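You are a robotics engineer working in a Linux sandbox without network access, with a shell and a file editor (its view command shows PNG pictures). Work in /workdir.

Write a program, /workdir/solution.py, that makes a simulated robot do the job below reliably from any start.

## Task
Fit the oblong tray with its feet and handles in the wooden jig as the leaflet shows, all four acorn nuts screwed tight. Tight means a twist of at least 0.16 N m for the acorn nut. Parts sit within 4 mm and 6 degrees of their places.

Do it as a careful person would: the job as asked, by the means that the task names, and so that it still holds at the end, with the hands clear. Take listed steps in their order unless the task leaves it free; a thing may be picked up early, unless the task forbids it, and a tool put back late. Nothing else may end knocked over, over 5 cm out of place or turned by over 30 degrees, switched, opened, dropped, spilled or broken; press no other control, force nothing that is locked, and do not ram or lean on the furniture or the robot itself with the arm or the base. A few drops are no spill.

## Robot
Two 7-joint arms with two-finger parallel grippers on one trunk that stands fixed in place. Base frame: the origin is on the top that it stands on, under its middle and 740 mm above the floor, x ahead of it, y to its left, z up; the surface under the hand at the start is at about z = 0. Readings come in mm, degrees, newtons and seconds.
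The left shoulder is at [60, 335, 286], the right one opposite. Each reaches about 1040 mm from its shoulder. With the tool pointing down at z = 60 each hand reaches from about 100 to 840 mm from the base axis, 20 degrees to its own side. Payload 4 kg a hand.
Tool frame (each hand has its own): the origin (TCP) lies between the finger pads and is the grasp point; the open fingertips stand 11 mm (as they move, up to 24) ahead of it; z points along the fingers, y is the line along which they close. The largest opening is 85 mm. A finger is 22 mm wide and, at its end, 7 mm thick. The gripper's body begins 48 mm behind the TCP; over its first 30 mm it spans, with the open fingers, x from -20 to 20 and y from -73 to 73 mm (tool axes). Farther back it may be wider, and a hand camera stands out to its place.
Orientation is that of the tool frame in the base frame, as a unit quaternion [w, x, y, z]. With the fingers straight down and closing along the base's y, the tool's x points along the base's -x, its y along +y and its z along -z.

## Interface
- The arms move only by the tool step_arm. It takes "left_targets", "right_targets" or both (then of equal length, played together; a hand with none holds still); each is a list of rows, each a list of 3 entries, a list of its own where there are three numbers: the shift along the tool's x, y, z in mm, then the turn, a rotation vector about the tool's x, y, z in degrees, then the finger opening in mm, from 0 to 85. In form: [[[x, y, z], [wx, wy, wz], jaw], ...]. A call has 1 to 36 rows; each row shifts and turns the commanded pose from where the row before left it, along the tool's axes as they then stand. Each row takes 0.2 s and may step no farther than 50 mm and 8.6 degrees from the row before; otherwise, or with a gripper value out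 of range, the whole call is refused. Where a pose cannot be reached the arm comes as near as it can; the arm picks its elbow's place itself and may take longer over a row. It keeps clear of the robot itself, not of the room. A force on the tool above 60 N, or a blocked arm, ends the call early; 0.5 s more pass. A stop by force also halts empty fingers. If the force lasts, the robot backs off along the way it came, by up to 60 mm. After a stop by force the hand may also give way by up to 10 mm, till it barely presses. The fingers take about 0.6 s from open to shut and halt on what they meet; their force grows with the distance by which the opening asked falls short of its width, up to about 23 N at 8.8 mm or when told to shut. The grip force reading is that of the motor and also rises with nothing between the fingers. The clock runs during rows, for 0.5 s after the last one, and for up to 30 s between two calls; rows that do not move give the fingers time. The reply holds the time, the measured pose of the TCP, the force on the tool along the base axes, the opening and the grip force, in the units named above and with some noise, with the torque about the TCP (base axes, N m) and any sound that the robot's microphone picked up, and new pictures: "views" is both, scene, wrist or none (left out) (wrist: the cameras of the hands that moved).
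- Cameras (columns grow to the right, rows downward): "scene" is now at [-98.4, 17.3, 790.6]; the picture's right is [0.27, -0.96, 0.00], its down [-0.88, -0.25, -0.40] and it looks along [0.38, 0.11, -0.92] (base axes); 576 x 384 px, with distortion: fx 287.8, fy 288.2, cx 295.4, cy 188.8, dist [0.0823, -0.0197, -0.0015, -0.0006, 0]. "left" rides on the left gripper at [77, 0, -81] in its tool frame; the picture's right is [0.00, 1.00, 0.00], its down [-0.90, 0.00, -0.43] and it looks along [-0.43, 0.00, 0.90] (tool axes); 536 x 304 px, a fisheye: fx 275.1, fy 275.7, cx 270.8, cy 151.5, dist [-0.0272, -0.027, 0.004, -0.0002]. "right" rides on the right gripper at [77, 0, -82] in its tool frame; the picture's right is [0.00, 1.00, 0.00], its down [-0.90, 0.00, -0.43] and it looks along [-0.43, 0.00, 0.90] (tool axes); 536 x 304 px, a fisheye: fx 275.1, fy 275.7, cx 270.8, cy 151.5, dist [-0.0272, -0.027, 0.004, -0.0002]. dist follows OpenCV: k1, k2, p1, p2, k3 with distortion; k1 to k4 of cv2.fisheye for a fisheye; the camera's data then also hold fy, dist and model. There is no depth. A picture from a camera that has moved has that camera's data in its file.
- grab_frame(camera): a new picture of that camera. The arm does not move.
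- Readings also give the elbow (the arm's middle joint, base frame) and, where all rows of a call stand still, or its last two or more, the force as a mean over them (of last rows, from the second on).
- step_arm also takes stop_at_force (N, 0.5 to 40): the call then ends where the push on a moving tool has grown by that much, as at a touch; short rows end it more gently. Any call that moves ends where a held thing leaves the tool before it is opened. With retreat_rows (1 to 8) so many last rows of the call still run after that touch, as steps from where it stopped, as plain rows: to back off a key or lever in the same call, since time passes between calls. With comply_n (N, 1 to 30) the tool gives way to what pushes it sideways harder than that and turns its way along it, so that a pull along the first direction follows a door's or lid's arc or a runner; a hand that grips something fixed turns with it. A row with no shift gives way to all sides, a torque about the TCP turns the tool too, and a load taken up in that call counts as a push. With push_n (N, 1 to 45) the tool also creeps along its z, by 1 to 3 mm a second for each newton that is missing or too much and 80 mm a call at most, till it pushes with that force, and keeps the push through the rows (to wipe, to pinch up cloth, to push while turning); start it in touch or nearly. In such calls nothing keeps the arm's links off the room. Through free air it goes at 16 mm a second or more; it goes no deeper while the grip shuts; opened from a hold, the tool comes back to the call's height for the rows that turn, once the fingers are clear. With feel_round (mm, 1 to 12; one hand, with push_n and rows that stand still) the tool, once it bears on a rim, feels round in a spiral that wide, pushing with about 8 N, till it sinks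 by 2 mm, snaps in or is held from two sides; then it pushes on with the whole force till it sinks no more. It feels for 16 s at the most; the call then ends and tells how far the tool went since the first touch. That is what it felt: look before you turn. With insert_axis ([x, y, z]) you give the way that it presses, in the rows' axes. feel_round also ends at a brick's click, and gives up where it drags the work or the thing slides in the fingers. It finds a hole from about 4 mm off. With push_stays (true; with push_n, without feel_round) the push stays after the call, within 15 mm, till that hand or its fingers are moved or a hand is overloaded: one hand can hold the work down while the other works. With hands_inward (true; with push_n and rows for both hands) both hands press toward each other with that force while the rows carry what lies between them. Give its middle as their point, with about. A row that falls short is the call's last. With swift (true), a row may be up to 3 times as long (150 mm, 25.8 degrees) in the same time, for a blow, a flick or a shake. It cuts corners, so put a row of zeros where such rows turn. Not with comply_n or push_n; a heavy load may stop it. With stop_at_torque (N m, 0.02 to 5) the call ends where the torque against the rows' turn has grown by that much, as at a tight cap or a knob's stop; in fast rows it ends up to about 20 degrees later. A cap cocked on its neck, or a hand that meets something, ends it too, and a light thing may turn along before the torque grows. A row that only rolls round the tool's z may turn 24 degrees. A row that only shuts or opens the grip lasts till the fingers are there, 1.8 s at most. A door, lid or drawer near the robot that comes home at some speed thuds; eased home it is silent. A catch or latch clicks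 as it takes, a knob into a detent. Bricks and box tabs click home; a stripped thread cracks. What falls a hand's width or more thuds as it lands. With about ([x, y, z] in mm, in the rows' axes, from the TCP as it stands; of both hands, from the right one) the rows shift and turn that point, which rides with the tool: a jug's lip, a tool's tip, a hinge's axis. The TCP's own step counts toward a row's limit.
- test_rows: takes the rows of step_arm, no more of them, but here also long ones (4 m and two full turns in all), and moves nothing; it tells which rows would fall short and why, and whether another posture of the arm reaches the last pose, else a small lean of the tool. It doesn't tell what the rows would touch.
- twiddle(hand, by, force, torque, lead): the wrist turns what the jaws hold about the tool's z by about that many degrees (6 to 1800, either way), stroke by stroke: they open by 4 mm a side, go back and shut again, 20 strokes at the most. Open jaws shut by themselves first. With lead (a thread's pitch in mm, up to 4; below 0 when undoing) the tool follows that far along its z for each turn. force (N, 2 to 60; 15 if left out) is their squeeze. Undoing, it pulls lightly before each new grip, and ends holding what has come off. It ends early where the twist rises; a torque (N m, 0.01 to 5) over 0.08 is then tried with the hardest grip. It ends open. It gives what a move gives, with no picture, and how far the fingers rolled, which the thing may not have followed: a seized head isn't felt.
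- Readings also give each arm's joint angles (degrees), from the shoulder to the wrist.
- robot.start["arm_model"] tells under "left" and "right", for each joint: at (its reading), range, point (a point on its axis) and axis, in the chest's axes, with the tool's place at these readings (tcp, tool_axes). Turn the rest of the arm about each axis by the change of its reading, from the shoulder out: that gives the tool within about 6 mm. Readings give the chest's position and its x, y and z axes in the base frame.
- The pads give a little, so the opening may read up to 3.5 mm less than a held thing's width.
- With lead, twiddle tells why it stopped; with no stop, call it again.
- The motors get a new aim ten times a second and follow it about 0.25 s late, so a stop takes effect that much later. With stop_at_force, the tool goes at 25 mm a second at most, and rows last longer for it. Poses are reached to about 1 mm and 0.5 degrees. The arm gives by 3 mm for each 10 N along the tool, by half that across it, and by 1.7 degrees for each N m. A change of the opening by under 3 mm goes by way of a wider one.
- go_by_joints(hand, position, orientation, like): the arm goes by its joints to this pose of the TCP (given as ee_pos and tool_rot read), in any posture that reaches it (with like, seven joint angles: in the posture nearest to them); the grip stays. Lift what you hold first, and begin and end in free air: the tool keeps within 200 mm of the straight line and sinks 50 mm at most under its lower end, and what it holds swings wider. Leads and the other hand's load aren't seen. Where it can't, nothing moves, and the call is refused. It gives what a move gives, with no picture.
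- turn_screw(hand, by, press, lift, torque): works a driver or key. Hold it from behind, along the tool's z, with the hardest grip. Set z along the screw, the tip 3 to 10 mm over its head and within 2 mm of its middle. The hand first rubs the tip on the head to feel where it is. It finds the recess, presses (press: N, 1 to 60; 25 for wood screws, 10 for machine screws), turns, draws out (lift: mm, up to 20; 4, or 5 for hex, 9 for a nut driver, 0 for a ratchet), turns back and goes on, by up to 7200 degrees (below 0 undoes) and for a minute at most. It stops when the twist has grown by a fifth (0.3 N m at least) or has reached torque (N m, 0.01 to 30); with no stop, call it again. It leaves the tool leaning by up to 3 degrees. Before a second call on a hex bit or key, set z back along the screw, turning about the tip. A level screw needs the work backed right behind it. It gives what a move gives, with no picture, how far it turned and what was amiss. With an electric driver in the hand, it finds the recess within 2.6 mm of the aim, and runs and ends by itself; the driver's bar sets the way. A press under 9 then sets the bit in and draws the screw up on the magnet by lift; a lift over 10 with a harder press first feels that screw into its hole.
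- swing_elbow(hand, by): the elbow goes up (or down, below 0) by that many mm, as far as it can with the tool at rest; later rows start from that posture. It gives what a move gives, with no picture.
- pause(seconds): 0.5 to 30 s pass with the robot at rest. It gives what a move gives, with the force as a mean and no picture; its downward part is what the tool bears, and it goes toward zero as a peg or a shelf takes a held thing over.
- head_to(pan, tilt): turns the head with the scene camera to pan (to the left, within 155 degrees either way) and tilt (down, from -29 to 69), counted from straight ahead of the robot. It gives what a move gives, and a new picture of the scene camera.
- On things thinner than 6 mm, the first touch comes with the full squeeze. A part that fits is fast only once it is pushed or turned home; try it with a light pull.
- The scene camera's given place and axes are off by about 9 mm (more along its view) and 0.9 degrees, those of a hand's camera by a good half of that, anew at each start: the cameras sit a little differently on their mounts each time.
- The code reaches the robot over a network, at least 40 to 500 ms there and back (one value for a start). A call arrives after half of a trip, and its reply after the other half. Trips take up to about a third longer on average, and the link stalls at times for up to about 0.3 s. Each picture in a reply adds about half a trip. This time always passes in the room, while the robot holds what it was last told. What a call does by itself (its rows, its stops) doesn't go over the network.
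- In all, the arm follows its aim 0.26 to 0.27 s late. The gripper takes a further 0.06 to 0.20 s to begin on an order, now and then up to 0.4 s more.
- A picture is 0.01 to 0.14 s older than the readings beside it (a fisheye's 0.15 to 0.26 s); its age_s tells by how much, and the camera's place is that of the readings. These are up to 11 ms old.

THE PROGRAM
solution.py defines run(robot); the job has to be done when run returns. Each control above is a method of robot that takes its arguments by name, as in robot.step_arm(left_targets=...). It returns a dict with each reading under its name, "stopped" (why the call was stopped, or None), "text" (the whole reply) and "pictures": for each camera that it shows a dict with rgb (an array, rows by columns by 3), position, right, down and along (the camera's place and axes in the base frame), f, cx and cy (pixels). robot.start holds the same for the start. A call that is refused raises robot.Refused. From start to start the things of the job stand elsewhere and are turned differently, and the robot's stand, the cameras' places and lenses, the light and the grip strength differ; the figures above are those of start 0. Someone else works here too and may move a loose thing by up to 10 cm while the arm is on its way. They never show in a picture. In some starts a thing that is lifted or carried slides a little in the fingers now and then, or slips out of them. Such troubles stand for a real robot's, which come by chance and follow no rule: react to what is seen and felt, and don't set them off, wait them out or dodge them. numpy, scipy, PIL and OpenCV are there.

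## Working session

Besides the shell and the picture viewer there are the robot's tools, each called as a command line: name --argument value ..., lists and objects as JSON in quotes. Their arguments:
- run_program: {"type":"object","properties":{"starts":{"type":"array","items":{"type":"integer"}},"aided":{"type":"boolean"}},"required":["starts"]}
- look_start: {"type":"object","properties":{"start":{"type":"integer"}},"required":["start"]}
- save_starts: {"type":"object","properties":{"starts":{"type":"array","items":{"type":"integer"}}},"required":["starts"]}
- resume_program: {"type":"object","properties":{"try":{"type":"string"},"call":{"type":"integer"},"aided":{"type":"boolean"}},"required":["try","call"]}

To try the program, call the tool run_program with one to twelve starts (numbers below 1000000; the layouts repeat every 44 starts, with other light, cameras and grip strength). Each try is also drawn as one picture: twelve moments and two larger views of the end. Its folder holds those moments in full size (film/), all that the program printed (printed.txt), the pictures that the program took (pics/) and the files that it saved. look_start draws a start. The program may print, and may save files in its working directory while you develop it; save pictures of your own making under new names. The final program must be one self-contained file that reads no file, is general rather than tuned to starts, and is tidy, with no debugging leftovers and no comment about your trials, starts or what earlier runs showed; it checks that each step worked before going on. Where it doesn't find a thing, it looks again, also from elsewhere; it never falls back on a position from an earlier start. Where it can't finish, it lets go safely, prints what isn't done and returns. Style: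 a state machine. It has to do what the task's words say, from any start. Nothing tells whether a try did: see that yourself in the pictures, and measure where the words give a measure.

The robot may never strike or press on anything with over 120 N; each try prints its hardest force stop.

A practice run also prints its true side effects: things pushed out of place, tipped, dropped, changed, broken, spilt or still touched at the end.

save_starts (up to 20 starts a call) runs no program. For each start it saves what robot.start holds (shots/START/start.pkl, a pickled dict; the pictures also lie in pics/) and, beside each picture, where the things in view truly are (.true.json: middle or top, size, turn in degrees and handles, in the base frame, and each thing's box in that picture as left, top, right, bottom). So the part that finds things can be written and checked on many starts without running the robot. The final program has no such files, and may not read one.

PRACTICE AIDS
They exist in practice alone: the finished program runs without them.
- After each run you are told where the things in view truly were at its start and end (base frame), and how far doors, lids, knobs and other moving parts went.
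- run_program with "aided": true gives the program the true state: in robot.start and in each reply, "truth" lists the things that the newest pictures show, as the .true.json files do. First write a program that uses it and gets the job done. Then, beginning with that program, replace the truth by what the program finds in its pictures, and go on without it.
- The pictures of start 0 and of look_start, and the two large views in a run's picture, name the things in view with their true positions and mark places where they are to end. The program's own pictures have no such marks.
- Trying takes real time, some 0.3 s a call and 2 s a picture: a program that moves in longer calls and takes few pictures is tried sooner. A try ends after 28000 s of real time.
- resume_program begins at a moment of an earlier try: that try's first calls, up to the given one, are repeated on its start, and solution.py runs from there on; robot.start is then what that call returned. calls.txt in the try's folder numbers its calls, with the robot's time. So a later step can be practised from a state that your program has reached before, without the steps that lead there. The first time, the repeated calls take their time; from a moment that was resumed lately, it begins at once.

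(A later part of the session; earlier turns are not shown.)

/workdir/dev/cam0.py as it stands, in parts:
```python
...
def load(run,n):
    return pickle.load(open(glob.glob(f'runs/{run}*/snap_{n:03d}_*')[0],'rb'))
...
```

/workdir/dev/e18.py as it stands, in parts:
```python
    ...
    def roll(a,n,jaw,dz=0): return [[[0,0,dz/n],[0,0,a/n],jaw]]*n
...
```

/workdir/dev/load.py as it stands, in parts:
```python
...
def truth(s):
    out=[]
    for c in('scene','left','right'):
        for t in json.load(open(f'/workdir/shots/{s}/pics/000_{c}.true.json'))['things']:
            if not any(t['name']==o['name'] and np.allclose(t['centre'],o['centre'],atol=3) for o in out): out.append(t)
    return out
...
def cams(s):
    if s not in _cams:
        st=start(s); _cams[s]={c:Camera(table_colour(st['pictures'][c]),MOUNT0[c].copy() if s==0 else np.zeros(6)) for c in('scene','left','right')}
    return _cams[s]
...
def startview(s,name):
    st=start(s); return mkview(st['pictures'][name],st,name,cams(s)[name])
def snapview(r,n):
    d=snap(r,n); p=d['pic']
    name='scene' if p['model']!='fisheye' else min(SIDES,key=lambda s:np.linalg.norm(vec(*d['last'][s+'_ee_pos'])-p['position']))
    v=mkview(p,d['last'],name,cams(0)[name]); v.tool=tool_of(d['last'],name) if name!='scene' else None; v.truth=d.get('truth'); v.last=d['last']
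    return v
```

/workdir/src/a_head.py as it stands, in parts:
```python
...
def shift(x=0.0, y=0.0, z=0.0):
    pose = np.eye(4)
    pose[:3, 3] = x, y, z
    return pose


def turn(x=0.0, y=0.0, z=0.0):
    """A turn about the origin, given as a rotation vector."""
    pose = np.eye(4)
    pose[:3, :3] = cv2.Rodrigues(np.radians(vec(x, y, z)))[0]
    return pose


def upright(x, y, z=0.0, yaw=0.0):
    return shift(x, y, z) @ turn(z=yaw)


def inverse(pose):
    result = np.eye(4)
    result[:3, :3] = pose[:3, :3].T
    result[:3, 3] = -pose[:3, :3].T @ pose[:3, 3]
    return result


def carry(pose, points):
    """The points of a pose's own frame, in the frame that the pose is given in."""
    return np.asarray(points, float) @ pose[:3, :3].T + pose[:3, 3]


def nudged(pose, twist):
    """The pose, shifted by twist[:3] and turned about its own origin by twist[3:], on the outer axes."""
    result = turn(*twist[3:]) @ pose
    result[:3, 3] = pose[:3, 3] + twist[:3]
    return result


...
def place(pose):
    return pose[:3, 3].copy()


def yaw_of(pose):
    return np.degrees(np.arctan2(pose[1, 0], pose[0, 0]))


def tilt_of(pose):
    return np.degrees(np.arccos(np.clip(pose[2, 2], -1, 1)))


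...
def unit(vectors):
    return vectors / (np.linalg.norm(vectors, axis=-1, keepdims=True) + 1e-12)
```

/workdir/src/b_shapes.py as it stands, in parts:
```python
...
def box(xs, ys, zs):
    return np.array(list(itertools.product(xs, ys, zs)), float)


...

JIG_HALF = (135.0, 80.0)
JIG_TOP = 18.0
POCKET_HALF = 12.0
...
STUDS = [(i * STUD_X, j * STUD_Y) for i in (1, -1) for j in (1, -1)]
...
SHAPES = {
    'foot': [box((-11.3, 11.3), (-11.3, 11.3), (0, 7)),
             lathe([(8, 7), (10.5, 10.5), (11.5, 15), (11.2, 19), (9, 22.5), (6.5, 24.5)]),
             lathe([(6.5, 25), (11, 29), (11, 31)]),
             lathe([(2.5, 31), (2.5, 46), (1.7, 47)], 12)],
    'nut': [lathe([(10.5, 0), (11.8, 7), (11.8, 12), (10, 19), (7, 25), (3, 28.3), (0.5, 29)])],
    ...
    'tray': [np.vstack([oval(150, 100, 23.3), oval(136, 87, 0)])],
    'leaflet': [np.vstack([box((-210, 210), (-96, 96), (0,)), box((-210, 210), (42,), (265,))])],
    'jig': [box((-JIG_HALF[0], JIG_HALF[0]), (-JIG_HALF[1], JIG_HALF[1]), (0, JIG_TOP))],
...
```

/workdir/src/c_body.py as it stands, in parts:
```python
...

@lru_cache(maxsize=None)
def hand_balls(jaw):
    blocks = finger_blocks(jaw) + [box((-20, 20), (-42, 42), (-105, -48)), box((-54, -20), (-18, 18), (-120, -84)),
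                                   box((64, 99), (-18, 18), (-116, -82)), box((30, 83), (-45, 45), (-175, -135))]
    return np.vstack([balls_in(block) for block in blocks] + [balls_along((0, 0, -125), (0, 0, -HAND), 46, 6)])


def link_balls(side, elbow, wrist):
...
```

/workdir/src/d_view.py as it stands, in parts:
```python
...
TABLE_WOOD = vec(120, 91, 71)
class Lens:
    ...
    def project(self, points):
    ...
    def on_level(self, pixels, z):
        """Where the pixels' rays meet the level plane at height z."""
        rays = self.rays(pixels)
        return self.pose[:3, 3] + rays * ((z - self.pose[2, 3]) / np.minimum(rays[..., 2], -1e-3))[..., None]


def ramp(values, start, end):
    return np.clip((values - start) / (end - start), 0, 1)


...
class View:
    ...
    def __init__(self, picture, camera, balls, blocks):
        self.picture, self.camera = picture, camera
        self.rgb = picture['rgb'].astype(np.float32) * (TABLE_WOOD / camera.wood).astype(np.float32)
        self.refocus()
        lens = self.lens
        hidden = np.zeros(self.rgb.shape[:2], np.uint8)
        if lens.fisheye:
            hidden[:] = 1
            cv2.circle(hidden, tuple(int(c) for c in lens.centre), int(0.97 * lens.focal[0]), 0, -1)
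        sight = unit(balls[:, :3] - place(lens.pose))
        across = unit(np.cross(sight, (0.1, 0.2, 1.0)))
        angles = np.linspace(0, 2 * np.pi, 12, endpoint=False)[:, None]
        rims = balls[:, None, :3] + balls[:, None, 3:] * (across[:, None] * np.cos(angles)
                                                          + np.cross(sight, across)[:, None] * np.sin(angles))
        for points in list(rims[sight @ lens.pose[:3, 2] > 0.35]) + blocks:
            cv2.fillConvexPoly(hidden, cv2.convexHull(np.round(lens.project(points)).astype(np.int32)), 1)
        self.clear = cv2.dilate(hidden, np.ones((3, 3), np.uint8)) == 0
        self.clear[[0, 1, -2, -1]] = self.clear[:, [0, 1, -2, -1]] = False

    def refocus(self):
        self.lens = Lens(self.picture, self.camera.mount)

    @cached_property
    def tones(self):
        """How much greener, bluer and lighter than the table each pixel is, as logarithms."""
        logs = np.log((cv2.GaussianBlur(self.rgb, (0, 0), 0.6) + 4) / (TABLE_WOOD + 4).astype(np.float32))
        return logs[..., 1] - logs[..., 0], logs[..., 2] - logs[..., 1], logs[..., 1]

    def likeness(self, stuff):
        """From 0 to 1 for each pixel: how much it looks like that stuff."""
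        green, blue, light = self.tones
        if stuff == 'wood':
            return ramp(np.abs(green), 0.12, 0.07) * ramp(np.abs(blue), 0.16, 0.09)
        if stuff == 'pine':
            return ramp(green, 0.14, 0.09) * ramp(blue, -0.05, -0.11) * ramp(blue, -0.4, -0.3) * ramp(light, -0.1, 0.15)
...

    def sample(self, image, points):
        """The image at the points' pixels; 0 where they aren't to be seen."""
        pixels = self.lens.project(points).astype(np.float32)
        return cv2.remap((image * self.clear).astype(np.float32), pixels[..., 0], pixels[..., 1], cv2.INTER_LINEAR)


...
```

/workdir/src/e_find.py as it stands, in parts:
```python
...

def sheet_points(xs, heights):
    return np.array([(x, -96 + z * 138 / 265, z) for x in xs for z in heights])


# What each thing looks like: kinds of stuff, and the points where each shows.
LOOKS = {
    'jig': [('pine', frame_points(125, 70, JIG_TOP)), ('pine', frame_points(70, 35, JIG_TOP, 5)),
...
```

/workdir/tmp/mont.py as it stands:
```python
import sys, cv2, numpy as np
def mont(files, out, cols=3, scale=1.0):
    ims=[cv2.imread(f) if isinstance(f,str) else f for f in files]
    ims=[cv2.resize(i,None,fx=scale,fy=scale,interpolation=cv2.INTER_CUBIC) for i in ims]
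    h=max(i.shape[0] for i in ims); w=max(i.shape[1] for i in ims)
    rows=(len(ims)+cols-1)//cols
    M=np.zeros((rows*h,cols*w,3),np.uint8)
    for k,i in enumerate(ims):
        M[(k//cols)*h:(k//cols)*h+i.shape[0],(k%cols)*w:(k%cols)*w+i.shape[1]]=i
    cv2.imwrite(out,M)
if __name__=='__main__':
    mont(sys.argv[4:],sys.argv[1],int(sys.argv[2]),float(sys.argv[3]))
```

```bash
cd /workdir && cat > src/e_fit.py <<'EOF'


# ---------------------------------------------------------------- fitting a thing's edges to pictures

def ring(points):
    """The segments of a closed line."""
    return np.stack([points, np.roll(points, -1, 0)], 1)


def square(x, y, half_x, half_y, z):
    return box((x - half_x, x + half_x), (y - half_y, y + half_y), (z,))[[0, 1, 3, 2]]


# Edges other than the silhouette; seen from above, the thing lies to their right.
CREASES = {
    'jig': np.vstack([ring(square(0, 0, *JIG_HALF, JIG_TOP))]
                     + [ring(square(x, y, POCKET_HALF, POCKET_HALF, JIG_TOP)[::-1]) for x, y in STUDS]),
    'leaflet': ring(sheet_points((-210, 210), (0, 265))[[0, 1, 3, 2]]),
}


def silhouette(kind, pose, eye):
    """The outline of each convex piece as seen from the eye: its corners, and its walls of sight."""
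    eye = carry(inverse(pose), eye)
    ahead = unit(middle(kind) - eye)
    across = unit(np.cross(ahead, (0.3, 0.4, 0.1)))
    axes = np.stack([across, np.cross(ahead, across)], 1)
    outlines = []
    for piece in SHAPES[kind]:
        flat = (piece - eye) @ axes / np.maximum((piece - eye) @ ahead, 1.0)[:, None]
        corners = piece[cv2.convexHull(flat.astype(np.float32), returnPoints=False)[:, 0]]
        outlines.append((corners, unit(np.cross(corners - eye, np.roll(corners, -1, 0) - eye))))
    return eye, outlines


def edge_points(kind, pose, lens):
    """Points along the edges that the lens sees, in the thing's frame, and the edges' directions."""
    if kind in CREASES:
        segments, outlines = CREASES[kind], []
    else:
        eye, outlines = silhouette(kind, pose, place(lens.pose))
        segments = np.vstack([ring(corners) for corners, _ in outlines])
    ends = lens.project(carry(pose, segments))
    run = np.r_[0, np.cumsum(np.linalg.norm(ends[:, 1] - ends[:, 0], axis=1))]
    spots = np.interp(np.linspace(0, run[-1], int(np.clip(run[-1] / 2, 30, 260)) + 2)[1:-1], run, np.arange(len(run)))
    first, last = np.swapaxes(segments[spots.astype(int)], 0, 1)
    points, directions = first + (last - first) * (spots % 1)[:, None], unit(last - first)
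    shown = np.ones(len(points), bool)
    for _, walls in outlines:
        shown &= np.min((points - eye) @ walls.T, 1) < 0.05
    return points[shown], directions[shown]


class Edges:
    """Where a view shows the edges of a thing that is about at the given pose, looked for within `reach` pixels."""

    def __init__(self, view, kind, pose, reach):
        self.view = view
        points, directions = edge_points(kind, pose, view.lens)
        pixels = view.lens.project(carry(pose, points))
        along = unit(view.lens.project(carry(pose, points + 0.1 * directions)) - pixels)
        outward = np.c_[along[:, 1], -along[:, 0]]
        offsets = np.arange(-reach - 2, reach + 2.1, 0.5)
        lines = (pixels[:, None] + outward[:, None] * offsets[:, None]).astype(np.float32)

        def across(image):
            return cv2.remap(image, lines[..., 0], lines[..., 1], cv2.INTER_CUBIC)

        inside = across(view.contrast(kind))
        clear = across(view.clear.astype(np.float32)) > 0.9
        fall = (inside[:, :-8] + inside[:, 2:-6] - inside[:, 6:-2] - inside[:, 8:]) / 2 * (clear[:, 1:-7] & clear[:, 7:-1])
        colours = across(view.smooth)
        slope = np.linalg.norm(colours[:, 3:-5] - colours[:, 5:-3], axis=-1)
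        offsets = offsets[4:-4]
        rough = np.argmax(fall * (1 - 0.3 * np.abs(offsets) / reach), 1)
        near = np.abs(offsets - offsets[rough, None]) < 1.1
        rows, best = np.arange(len(points)), np.clip(np.argmax(slope * near, 1), 1, len(offsets) - 2)
        before, peak, after = (slope[rows, best + k] for k in (-1, 0, 1))
        found = offsets[best] + np.clip(0.25 * (before - after) / np.minimum(before - 2 * peak + after, -1e-6), -0.5, 0.5)
        in_view = clear[:, len(offsets) // 2 + 1] & clear[:, len(offsets) // 2 + 7]
        good = in_view & (fall[rows, rough] > 0.15)
        self.points, self.outward = points[good], outward[good]
        self.pixels = (pixels + outward * found[:, None])[good]
        self.expected, self.total = np.count_nonzero(in_view), len(points)

    def misfit(self, pose):
        return np.sum((self.view.lens.project(carry(pose, self.points)) - self.pixels) * self.outward, 1)


def settle(measure, slack, reaches):
    """The numbers that bring a model's edges onto those seen; `slack` is how far each may be from zero.

    measure(numbers, reach) looks for the edges and returns their misfit as a function of the numbers.
    """
    numbers, free = np.zeros(len(slack)), np.flatnonzero(slack)
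    stiffness = np.diag(1 / np.asarray(slack, float)[free] ** 2)
    for reach in reaches:
        misfit = measure(numbers, reach)
        errors = misfit(numbers)
        slopes = np.stack([(misfit(numbers + 0.05 * np.eye(len(slack))[k]) - errors) / 0.05 for k in free], 1)
        step = np.zeros(len(free))
        for scale in reach * vec(1, 0.6, 0.4, 0.25, 0.25):
            weighted = slopes.T / (1 + ((errors + slopes @ step) / scale) ** 2)
            step = -np.linalg.solve(weighted @ slopes + stiffness, weighted @ errors + stiffness @ numbers[free])
        numbers[free] += step
    return numbers


@dataclass
class Fit:
    pose: np.ndarray
    match: float    # the share of the edges in view that the pictures bear out
    seen: float     # the share of all edges that are in view


def fit(kind, pose, views, slack, reaches=(5, 3, 2, 1.5), axes=np.eye(4), frames=None):
    """Refines a pose by a twist about the thing's middle, on the given axes.

    With `frames`, the pose is one in a moving frame, which stood at frames[k] for views[k].
    """
    pivot = shift(*carry(pose, middle(kind)))
    pivot[:3, :3] = axes[:3, :3]
    frames = frames or [np.eye(4)] * len(views)

    def moved(twist):
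        return pivot @ shift(*twist[:3]) @ turn(*twist[3:]) @ inverse(pivot) @ pose

    def measure(twist, reach):
        edges[:] = [Edges(view, kind, frame @ moved(twist), reach) for view, frame in zip(views, frames)]
        return misfit

    def misfit(twist):
        return np.concatenate([seen.misfit(frame @ moved(twist)) for seen, frame in zip(edges, frames)])

    edges = []
    twist = settle(measure, slack, reaches)
    expected = sum(seen.expected for seen in edges)
    return Fit(moved(twist), np.count_nonzero(np.abs(misfit(twist)) < 1) / max(expected, 1),
               expected / sum(seen.total for seen in edges))


def calibrate(jig, views):
    """Refines the jig's pose and the mounts of the views' cameras together; returns the pose and each view's match."""
    cameras = list({id(view.camera): view.camera for view in views}.values())
    mounts = np.array([camera.mount for camera in cameras])

    def apply(numbers):
        for camera, mount in zip(cameras, mounts + numbers[3:].reshape(-1, 6)):
            camera.mount = mount
        for view in views:
            view.refocus()
        return nudged(jig, vec(*numbers[:2], 0, 0, 0, numbers[2]))

    def measure(numbers, reach):
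        pose = apply(numbers)
        edges[:] = [Edges(view, 'jig', pose, reach) for view in views]
        return misfit

    def misfit(numbers):
        pose = apply(numbers)
        return np.concatenate([seen.misfit(pose) for seen in edges])

    edges = []
    pose = apply(settle(measure, np.r_[30, 30, 5, [4, 4, 4, 0.4, 0.4, 0.4] * len(cameras)], (22, 16, 10, 6, 3, 2, 1.5, 1.5)))
    return pose, [np.count_nonzero(np.abs(seen.misfit(pose)) < 1) / max(seen.expected, 1) for seen in edges]
EOF
mv src/e_find.py src/f_find.py
python - <<'EOF'
s=open('/workdir/src/f_find.py').read()
a=s.index("def sheet_points"); b=s.index("# What each thing")
sheet=s[a:b]; s=s[:a]+s[b:]
open('/workdir/src/f_find.py','w').write(s)
s=open('/workdir/src/b_shapes.py').read()
s=s.replace("JIG_HALF = ",'''def sheet_points(xs, heights):
    """Points on the leaflet's printed side, which leans back."""
    return np.array([(x, -96 + z * 138 / 265, z) for x in xs for z in heights])


JIG_HALF = ''',1)
s=s.replace("np.vstack([box((-210, 210), (-96, 96), (0,)), box((-210, 210), (42,), (265,))])","np.vstack([sheet_points((-210, 210), (0, 265)), box((-210, 210), (96,), (0,))])")
s+='''

@lru_cache(maxsize=None)
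def middle(kind):
    points = np.vstack(SHAPES[kind])
    return (points.min(0) + points.max(0)) / 2
'''
open('/workdir/src/b_shapes.py','w').write(s)
s=open('/workdir/src/d_view.py').read()
s=s.replace('''    @cached_property
    def tones(self):
        """How much greener, bluer and lighter than the table each pixel is, as logarithms."""
        logs = np.log((cv2.GaussianBlur(self.rgb, (0, 0), 0.6) + 4) / (TABLE_WOOD + 4).astype(np.float32))
''','''    @cached_property
    def tones(self):
        """How much greener, bluer and lighter than the table each pixel is, as logarithms."""
        logs = np.log((self.smooth + 4) / (TABLE_WOOD + 4).astype(np.float32))
''')
s=s.replace("""        self.rgb = picture['rgb'].astype(np.float32) * (TABLE_WOOD / camera.wood).astype(np.float32)
""","""        self.smooth = cv2.GaussianBlur((picture['rgb'] * (TABLE_WOOD / camera.wood)).astype(np.float32), (0, 0), 0.6)
        self.contrasts = {}
""").replace("self.rgb.shape","self.smooth.shape")
s=s.replace("""    def sample(self""",'''    def contrast(self, kind):
        """An image that is higher on that kind of thing than around it."""
        group = kind if kind in ('jig', 'tray', 'leaflet') else 'part'
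        if group not in self.contrasts:
            green, blue, _ = self.tones
            if group == 'jig':
                image = self.smooth.mean(-1) / 80 * (1 - self.likeness('steel'))
            elif group == 'tray':
                image = np.maximum(ramp(green - blue, 0.08, 0.25), self.likeness('steel'))
            elif group == 'leaflet':
                image = self.likeness('paper')
            else:
                image = np.maximum(self.likeness('brass'), self.likeness('glare'))
            self.contrasts[group] = image
        return self.contrasts[group]

    def sample(self''')
open('/workdir/src/d_view.py','w').write(s)
EOF
cat >> dev/load.py <<'EOF'
def draw(view,items,k=2,crop=None,reach=1.5):
    im=cv2.resize((255*np.clip(view.picture['rgb']/255.,0,1)**0.75).astype(np.uint8)[...,::-1],None,fx=k,fy=k,interpolation=cv2.INTER_CUBIC)
    for kind,pose in items:
        P,_=edge_points(kind,pose,view.lens)
        for u in view.lens.project(carry(pose,P)): cv2.circle(im,tuple(np.round((u+.5)*k-.5).astype(int)),1 if k>3 else 0,(255,0,0),-1)
        if reach:
            for u in Edges(view,kind,pose,reach).pixels: cv2.circle(im,tuple(np.round((u+.5)*k-.5).astype(int)),1 if k>3 else 0,(0,255,0),-1)
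    if crop:
        c=view.lens.project(carry(items[0][1],middle(items[0][0])))*k
        im=cv2.getRectSubPix(im,crop,(float(round(c[0])),float(round(c[1]))))
    return im
def tpose(t):
    """true pose of an upright thing"""
    return upright(*t['centre'][:2],t['foot_top_z'][0],t['yaw'])
KIND={'tray foot':'foot','oblong tray':'tray','tray handle':'handle','acorn nut':'nut','leaflet':'leaflet'}
def ps(P): return f"{place(P).round(2)} yaw {yaw_of(P):.2f} tilt {tilt_of(P):.2f}"
EOF
cat > tmp/t6.py <<'EOF'
exec(open('dev/load.py').read())
C=cams(0); C['left'].mount=np.zeros(6); C['right'].mount=np.zeros(6)
for ids in (range(0,12),range(19,31),list(range(0,12))+list(range(19,31)),[4,6,8,23,25,27]):
    for c in C.values(): c.mount=np.zeros(6)
    V=[snapview(4,n) for n in ids]+[startview(0,'scene')]
    t0=time.time(); j,m=calibrate(upright(385,60,0,85),V); print(ps(j),np.array(m),time.time()-t0)
    for k,c in C.items(): print('  ',k,c.mount)
mont([draw(v,[('jig',j)]) for v in V[:4]],'tmp/m.png',2,0.9)
EOF
python tmp/t6.py
```

```text
[379.1   49.98   0.  ] yaw 89.62 tilt 0.00 [0.96 0.97 0.95 0.97 0.99 0.97 0.97 0.85 0.95 0.96 0.96 0.94 0.98] 0.5514717102050781
   scene [ 1.75 -0.68  6.48 -0.25  0.15  0.31]
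   left [  3.14 -10.45 -11.64  -0.32  -0.44   0.3 ]
   right [0. 0. 0. 0. 0. 0.]
[379.31  49.64   0.  ] yaw 90.54 tilt 0.00 [0.98 0.95 0.9  0.93 0.99 0.8  0.99 0.99 0.99 1.   1.   1.   0.98] 0.5837240219116211
   scene [ 2.33 -0.71  6.54 -0.31  0.22 -0.31]
   left [0. 0. 0. 0. 0. 0.]
   right [-2.79  0.78 -1.51 -0.08  0.46 -0.85]
[379.15  49.85   0.  ] yaw 89.96 tilt 0.00 [0.95 0.97 0.95 0.97 0.99 0.97 0.96 0.82 0.95 0.96 0.96 0.95 0.71 0.99 0.93 0.91 0.98 0.68 0.99 0.99 0.98 1.   0.99 1.   0.98] 1.2601823806762695
   scene [ 1.96 -0.69  6.49 -0.27  0.17  0.08]
   left [  2.78 -10.34 -11.62  -0.3   -0.36  -0.03]
   right [-2.05  0.28 -1.49 -0.16  0.32 -0.29]
[379.29  49.86   0.  ] yaw 89.89 tilt 0.00 [0.99 0.97 0.96 0.99 1.   0.99 0.98] 0.3196125030517578
   scene [ 1.96 -0.76  6.55 -0.26  0.17  0.13]
   left [  2.4   -9.9  -11.47  -0.24  -0.28   0.02]
   right [-1.49  0.1  -1.34 -0.25  0.13 -0.23]
```

View /workdir/tmp/m.png

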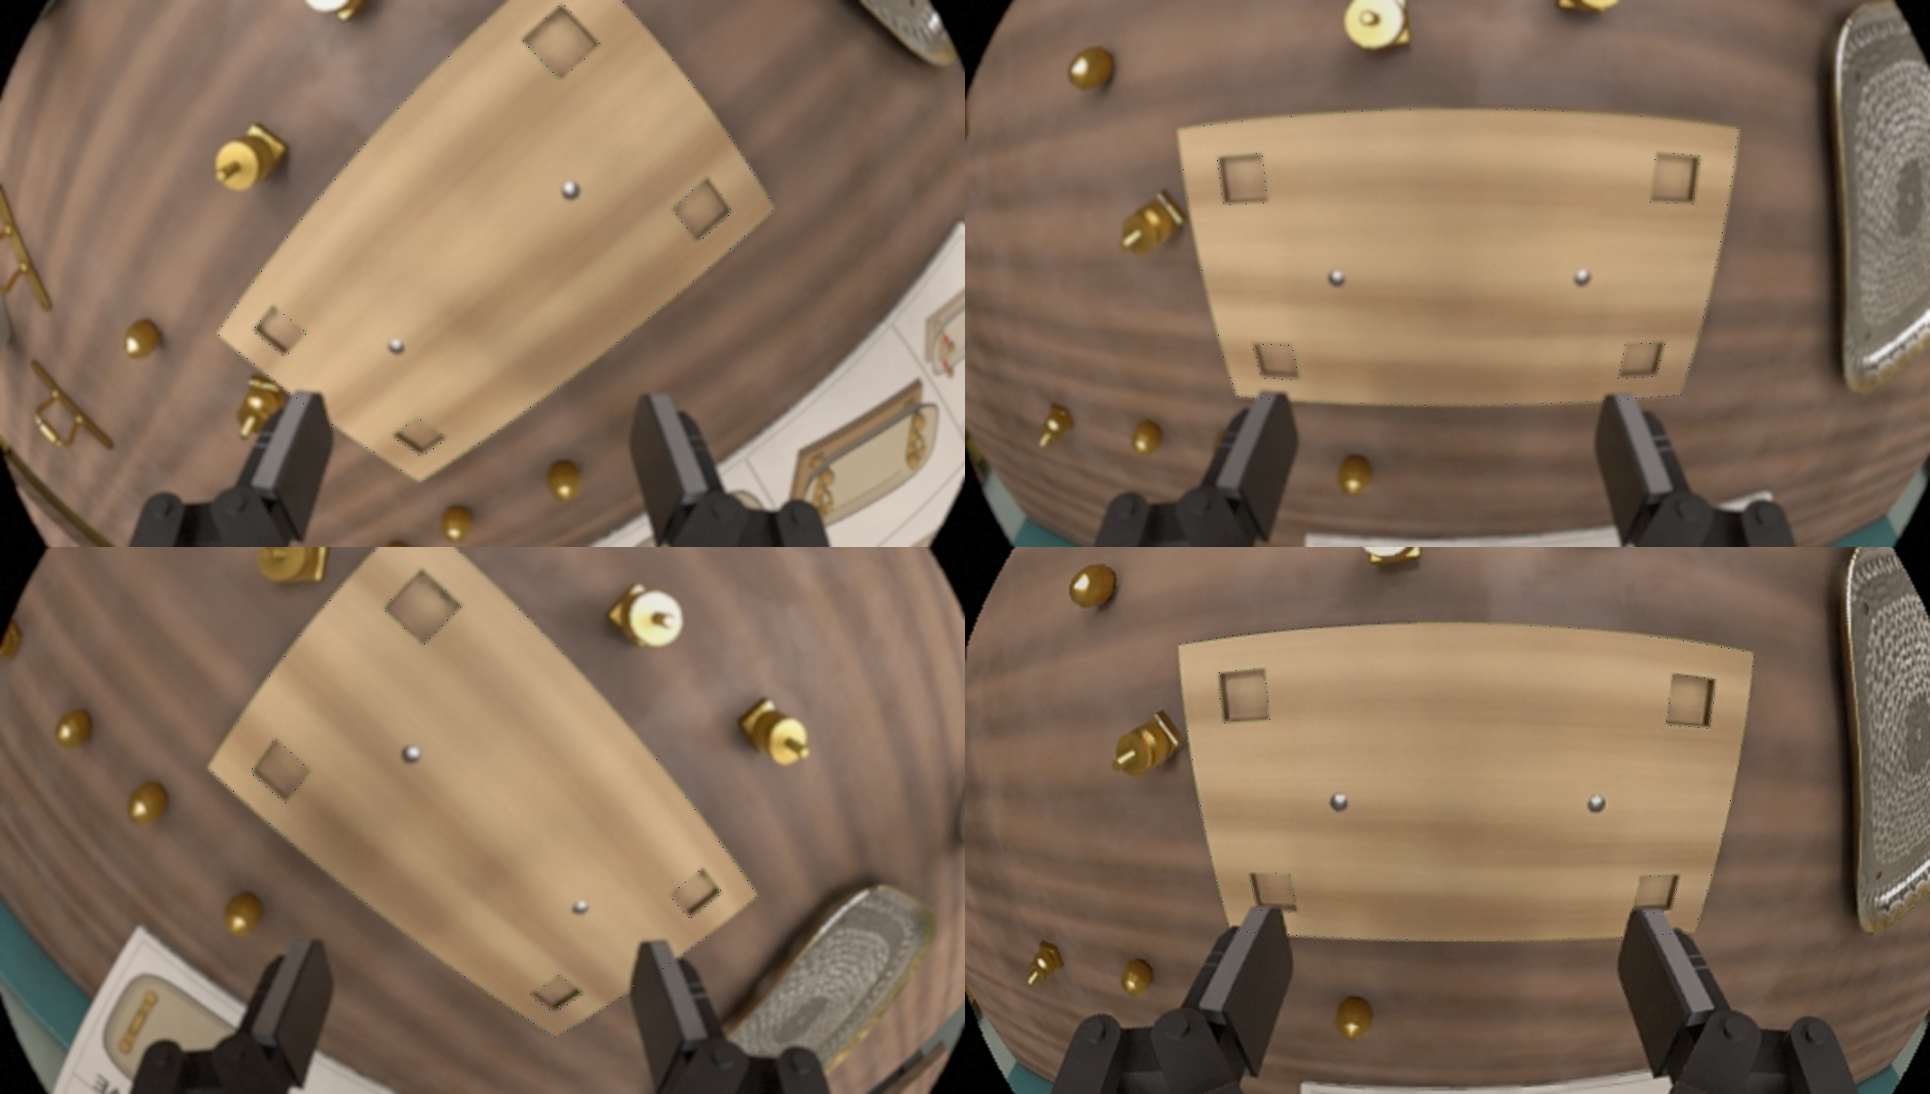

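```bash
cd /workdir && ls runs/005_start0 | head -40; cat dev/e4.py | head -30; cat > tmp/t7.py <<'EOF'
exec(open('dev/load.py').read())
import glob
C=cams(0)
n=len(glob.glob('runs/005_start0/snap*'))
VV=[snapview(5,k) for k in range(n)]
for v in VV: print([k for k in C if C[k] is v.camera][0],ps(v.tool),v.lens.on_level(v.lens.centre,18))
for name in('left','right',None):
    for c in C.values(): c.mount=np.zeros(6)
    V=[v for v in VV if name is None or v.camera is C[name]]
    if not V: continue
    t0=time.time(); j,m=calibrate(upright(385,60,0,85),V); print(ps(j),np.array(m),time.time()-t0)
    for k,c in C.items(): print('  ',k,c.mount)
EOF
python tmp/t7.py
```

```text
calls.txt
film
film.png
pics
printed.txt
snap_000_jigleft.pkl
snap_001_jigleft.pkl
snap_002_jigleft.pkl
snap_003_jigleft.pkl
snap_004_jigleft.pkl
snap_005_jigleft.pkl
snap_006_jigleft.pkl
snap_007_jigleft.pkl
snap_008_jigleft.pkl
snap_009_jigleft.pkl
snap_010_jigleft.pkl
snap_011_jigleft.pkl
snap_012_jigleft.pkl
snap_013_jigleft.pkl
snap_014_jigleft.pkl
snap_015_jigleft.pkl
snap_016_jigleft.pkl
snap_017_jigleft.pkl
snap_018_jigright.pkl
snap_019_jigright.pkl
snap_020_jigright.pkl
snap_021_jigright.pkl
snap_022_jigright.pkl
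snap_023_jigright.pkl
snap_024_jigright.pkl
snap_025_jigright.pkl
snap_026_jigright.pkl
snap_027_jigright.pkl
snap_028_jigright.pkl
snap_029_jigright.pkl
snap_030_jigright.pkl
snap_031_jigright.pkl
snap_032_jigright.pkl
snap_033_jigright.pkl
snap_034_jigright.pkl
def run(robot):
    b=Bot(robot); h='right'
    b.to('left',[400,330,280],down(0))
    b.to(h,[430,-60,100],down(0)); b.show(h,'arr')
    for i in range(3): b.up(robot.pause(seconds=0.5)); b.show(h,'pause')
    for i in range(2): b.grip(h,85); b.show(h,'zero')
    for d in ([0.3,0,0],[0.3,0,0],[0.3,0,0],[0.3,0,0],[-0.3,0,0],[-0.3,0,0],[-0.3,0,0],[-0.3,0,0],[0,1,0],[0,1,0],[0,-1,0],[0,-1,0],[0,0,20],[0,0,-20],[0,0,20],[0,0,-20]):
        b.up(robot.step_arm(right_targets=[[d,[0,0,0],85]]+[[[0,0,0],[0,0,0],85]]*2)); b.show(h,str(d))
    # touch jig top and pocket floor
    for jaw,xy in((0,[379,20]),(23,[379,20]),(50,[379,20]),(85,[379,50]),(0,[431,-52]),(0,[450,-200])):
        b.to(h,xy+[60],down(0),jaw=jaw); b.grip(h,jaw,3)
        b.to(h,xy+[15],down(0),step=2,stop_at_force=3); b.show(h,f'touch {jaw} {xy}')
        b.up(robot.pause(seconds=0.5)); b.show(h,'pause')
        b.to(h,xy+[60],down(0))
    print(b.last['text'])
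left [381.1  51.1 128.6] yaw 179.89 tilt 179.89 [385.    52.99  18.  ]
left [411.8 158.1 150.1] yaw -179.66 tilt 179.66 [426.38 160.14  18.  ]
left [405.3 -60.9 152.7] yaw 180.00 tilt 179.89 [421.41 -59.45  18.  ]
left [347.7  51.1 237.8] yaw 179.89 tilt 179.51 [406.13  51.33  18.  ]
left [453.4  49.8 240.2] yaw -180.00 tilt 179.64 [510.28  50.96  18.  ]
left [453.4  49.8 240.2] yaw -180.00 tilt 179.64 [510.25  50.94  18.  ]
left [378.7  49.3 128.6] yaw -90.40 tilt 179.74 [376.02  54.18  18.  ]
left [271.1  83.2 149.2] yaw -89.84 tilt 179.74 [269.5   98.33  18.  ]
left [489.7  77.8 150.6] yaw -90.08 tilt 180.00 [487.77  93.34  18.  ]
left [382.5  18.5 238.7] yaw -90.08 tilt 180.00 [381.27  76.57  18.  ]
left [377.1 120.5 239.7] yaw -90.08 tilt 179.89 [376.   179.06  18.  ]
left [377.  120.2 239.4] yaw -90.08 tilt 180.00 [375.89 179.    18.  ]
left [378.7  50.5 129.9] yaw -0.34 tilt 179.66 [372.7   48.88  18.  ]
left [349.3 -60.4 150.3] yaw -0.23 tilt 179.84 [332.74 -61.83  18.  ]
left [350.6 161.8 149.7] yaw 0.34 tilt 179.64 [334.81 159.55  18.  ]
left [408.1  47.8 239.2] yaw 0.00 tilt 179.43 [349.17  49.64  18.  ]
left [310.4  50.1 240.1] yaw 0.11 tilt 179.74 [251.35  49.39  18.  ]
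left [311.1  49.8 239.9] yaw 0.11 tilt 179.84 [251.84  49.56  18.  ]
right [379.9  50.4 130.1] yaw 180.00 tilt 179.89 [395.73  49.74  18.  ]
right [411.6 160.2 151. ] yaw 180.00 tilt 179.66 [437.28 159.6   18.  ]
right [407.4 -59.8 149. ] yaw 180.00 tilt 179.43 [433.39 -59.06  18.  ]
right [350.   50.  241.5] yaw 179.89 tilt 179.66 [419.21  49.87  18.  ]
right [452.1  49.7 240.3] yaw 180.00 tilt 179.84 [520.6   48.89  18.  ]
right [451.7  49.7 240.5] yaw 180.00 tilt 179.89 [520.55  48.96  18.  ]
right [381.2  49.  130.7] yaw 90.00 tilt 179.89 [380.23  31.66  18.  ]
right [490.7  18.7 149.7] yaw 90.16 tilt 179.42 [489.01  -7.16  18.  ]
right [269.   21.9 149.5] yaw 90.00 tilt 179.77 [268.14  -4.28  18.  ]
right [380.3  79.6 240.5] yaw 90.00 tilt 179.74 [379.14   8.48  18.  ]
right [378.6 -19.7 238.9] yaw 90.00 tilt 179.54 [377.81 -87.67  18.  ]
right [378.8 -19.2 238.6] yaw 90.00 tilt 179.74 [377.94 -87.51  18.  ]
right [379.2  51.7 129.5] yaw -0.23 tilt 179.64 [362.07  53.18  18.  ]
right [350.3 -59.9 148.7] yaw 0.46 tilt 179.89 [323.56 -59.67  18.  ]
right [351.  160.1 148.9] yaw -0.11 tilt 180.00 [324.01 161.15  18.  ]
right [410.3  50.4 239.4] yaw -0.11 tilt 179.84 [340.39  51.3   18.  ]
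right [309.4  50.2 242.1] yaw -0.12 tilt 179.59 [239.17  51.36  18.  ]
right [309.6  50.3 242. ] yaw -0.11 tilt 179.84 [238.72  51.43  18.  ]
[379.17  49.93   0.  ] yaw 89.92 tilt 0.00 [0.92 0.95 0.93 0.97 0.97 0.96 0.96 0.96 0.94 0.98 0.93 0.97 0.95 0.89 0.94 0.95 0.89 0.98] 0.4880821704864502
   scene [0. 0. 0. 0. 0. 0.]
   left [  3.55 -11.34 -11.65  -0.47  -0.5    0.03]
   right [0. 0. 0. 0. 0. 0.]
[379.07  50.14   0.  ] yaw 89.91 tilt 0.00 [1.   0.96 0.93 0.71 0.99 0.99 0.84 0.87 0.99 1.   0.97 0.99 0.97 0.98 0.96 0.97 0.98 0.99] 0.6540336608886719
   scene [0. 0. 0. 0. 0. 0.]
   left [0. 0. 0. 0. 0. 0.]
   right [-0.72  0.04 -1.51 -0.27 -0.01 -0.26]
[379.13  50.05   0.  ] yaw 89.91 tilt 0.00 [0.93 0.92 0.92 0.98 0.97 0.97 0.97 0.96 0.94 0.98 0.93 0.97 0.94 0.87 0.95 0.95 0.89 0.99 1.   0.95 0.95 0.62 0.99 0.99 0.88 0.93 0.97 1.   0.97 0.98 0.97 0.98 0.97 0.97 0.99 0.99] 1.0016987323760986
   scene [0. 0. 0. 0. 0. 0.]
   left [  3.59 -11.33 -11.65  -0.47  -0.51   0.04]
   right [-0.75  0.04 -1.52 -0.27 -0.   -0.26]
```

```bash
cd /workdir && sed -i "s/^MOUNT0=.*/MOUNT0={'left':vec(3.59,-11.33,-11.65,-0.47,-0.51,0.04),'right':vec(-0.75,0.04,-1.52,-0.27,0,-0.26),'scene':vec(1.96,-0.7,6.5,-0.26,0.17,0.1)}/" dev/load.py && cat > tmp/t8.py <<'EOF'
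exec(open('dev/load.py').read())
ims=[]
for kind,lst in (('foot',[(4,31),(4,32),(4,33),(4,34),(4,35),(7,0),(7,4),(7,8)]),('nut',[(4,36),(4,37),(4,38),(4,39),(4,40),(15,1),(3,13),(3,14)]),('handle',[(4,41),(4,42),(4,43),(4,44),(4,45),(14,0),(3,17),(3,19)])):
  for r,n in lst:
    v=snapview(r,n)
    T=[t for t in (v.truth or truth(0)) if KIND.get(t['name'])==kind]
    t=min(T,key=lambda t:np.linalg.norm(v.lens.project(vec(*t['centre']))-v.lens.centre))
    P=tpose(t); f=fit(kind,P,[v],(5,5,0,0,0,10 if kind!='nut' else 0))
    print(kind,r,n,t['centre'],t['yaw'],ps(f.pose),f'{f.match:.2f} {f.seen:.2f}',np.linalg.norm(place(v.lens.pose)-t['centre']).round())
    ims.append(draw(v,[(kind,f.pose)],4 if kind!='handle' else 2,(300,400) if kind!='handle' else (300,400)))
mont(ims,'tmp/m.png',6,1)
EOF
python tmp/t8.py
```

```text
foot 4 31 [526.0, -305.0, 24.0] 172.0 [ 526.71 -305.31    0.  ] yaw 172.96 tilt 0.00 0.89 1.00 148.0
foot 4 32 [526.0, -305.0, 24.0] 172.0 [ 525.88 -303.96    0.  ] yaw 171.06 tilt 0.00 0.78 1.00 150.0
foot 4 33 [526.0, -305.0, 24.0] 172.0 [ 525.78 -304.47    0.  ] yaw 171.17 tilt 0.00 0.82 1.00 150.0
foot 4 34 [526.0, -305.0, 24.0] 172.0 [ 526.02 -304.36    0.  ] yaw 171.26 tilt 0.00 0.84 1.00 150.0
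foot 4 35 [526.0, -305.0, 24.0] 172.0 [ 526.14 -304.64    0.  ] yaw 171.26 tilt 0.00 0.85 1.00 150.0
foot 7 0 [242.0, 104.0, 24.0] -92.0 [242.87 104.63   0.  ] yaw -92.04 tilt 0.00 0.54 1.00 122.0
foot 7 4 [261.0, 17.0, 24.0] 95.0 [261.15  17.61   0.  ] yaw 95.36 tilt 0.00 0.56 1.00 122.0
foot 7 8 [348.0, -113.0, 24.0] -56.0 [ 348.86 -113.37    0.  ] yaw -55.26 tilt 0.00 0.78 1.00 122.0
nut 4 36 [520.0, -188.0, 15.0] -7.0 [ 520.59 -187.27    0.  ] yaw -7.00 tilt 0.00 0.75 1.00 153.0
nut 4 37 [520.0, -188.0, 15.0] -7.0 [ 519.46 -186.19    0.  ] yaw -7.00 tilt 0.00 0.75 1.00 152.0
nut 4 38 [520.0, -188.0, 15.0] -7.0 [ 519.26 -185.52    0.  ] yaw -7.00 tilt 0.00 0.81 1.00 151.0
nut 4 39 [520.0, -188.0, 15.0] -7.0 [ 519.19 -185.71    0.  ] yaw -7.00 tilt 0.00 0.83 1.00 151.0
nut 4 40 [520.0, -188.0, 15.0] -7.0 [ 519.34 -185.68    0.  ] yaw -7.00 tilt 0.00 0.81 1.00 151.0
nut 15 1 [520.0, -188.0, 15.0] -7.0 [ 520.19 -186.81    0.  ] yaw -7.00 tilt 0.00 0.76 1.00 159.0
nut 3 13 [520.0, -188.0, 15.0] -7.0 [ 519.95 -185.61    0.  ] yaw -7.00 tilt 0.00 0.61 1.00 201.0
nut 3 14 [520.0, -188.0, 15.0] -7.0 [ 519.52 -187.55    0.  ] yaw -7.00 tilt 0.00 0.90 1.00 162.0
handle 4 41 [208.0, -333.0, 25.0] 89.0 [ 208.06 -332.68    0.  ] yaw 88.47 tilt 0.00 0.98 0.83 161.0
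handle 4 42 [208.0, -333.0, 25.0] 89.0 [ 207.89 -332.99    0.  ] yaw 88.38 tilt 0.00 0.98 0.84 161.0
handle 4 43 [208.0, -333.0, 25.0] 89.0 [ 207.89 -333.07    0.  ] yaw 88.42 tilt 0.00 0.99 0.83 160.0
handle 4 44 [208.0, -333.0, 25.0] 89.0 [ 207.85 -332.7     0.  ] yaw 88.36 tilt 0.00 0.91 0.86 161.0
handle 4 45 [208.0, -333.0, 25.0] 89.0 [ 207.88 -332.97    0.  ] yaw 88.46 tilt 0.00 0.99 0.84 160.0
handle 14 0 [208.0, -333.0, 25.0] 89.0 [ 207.3  -333.06    0.  ] yaw 88.50 tilt 0.00 0.97 1.00 173.0
handle 3 17 [208.0, -333.0, 25.0] 89.0 [ 206.51 -332.89    0.  ] yaw 88.60 tilt 0.00 1.00 1.00 182.0
handle 3 19 [208.0, -333.0, 25.0] 89.0 [ 206.63 -332.65    0.  ] yaw 88.41 tilt 0.00 0.95 1.00 176.0
```

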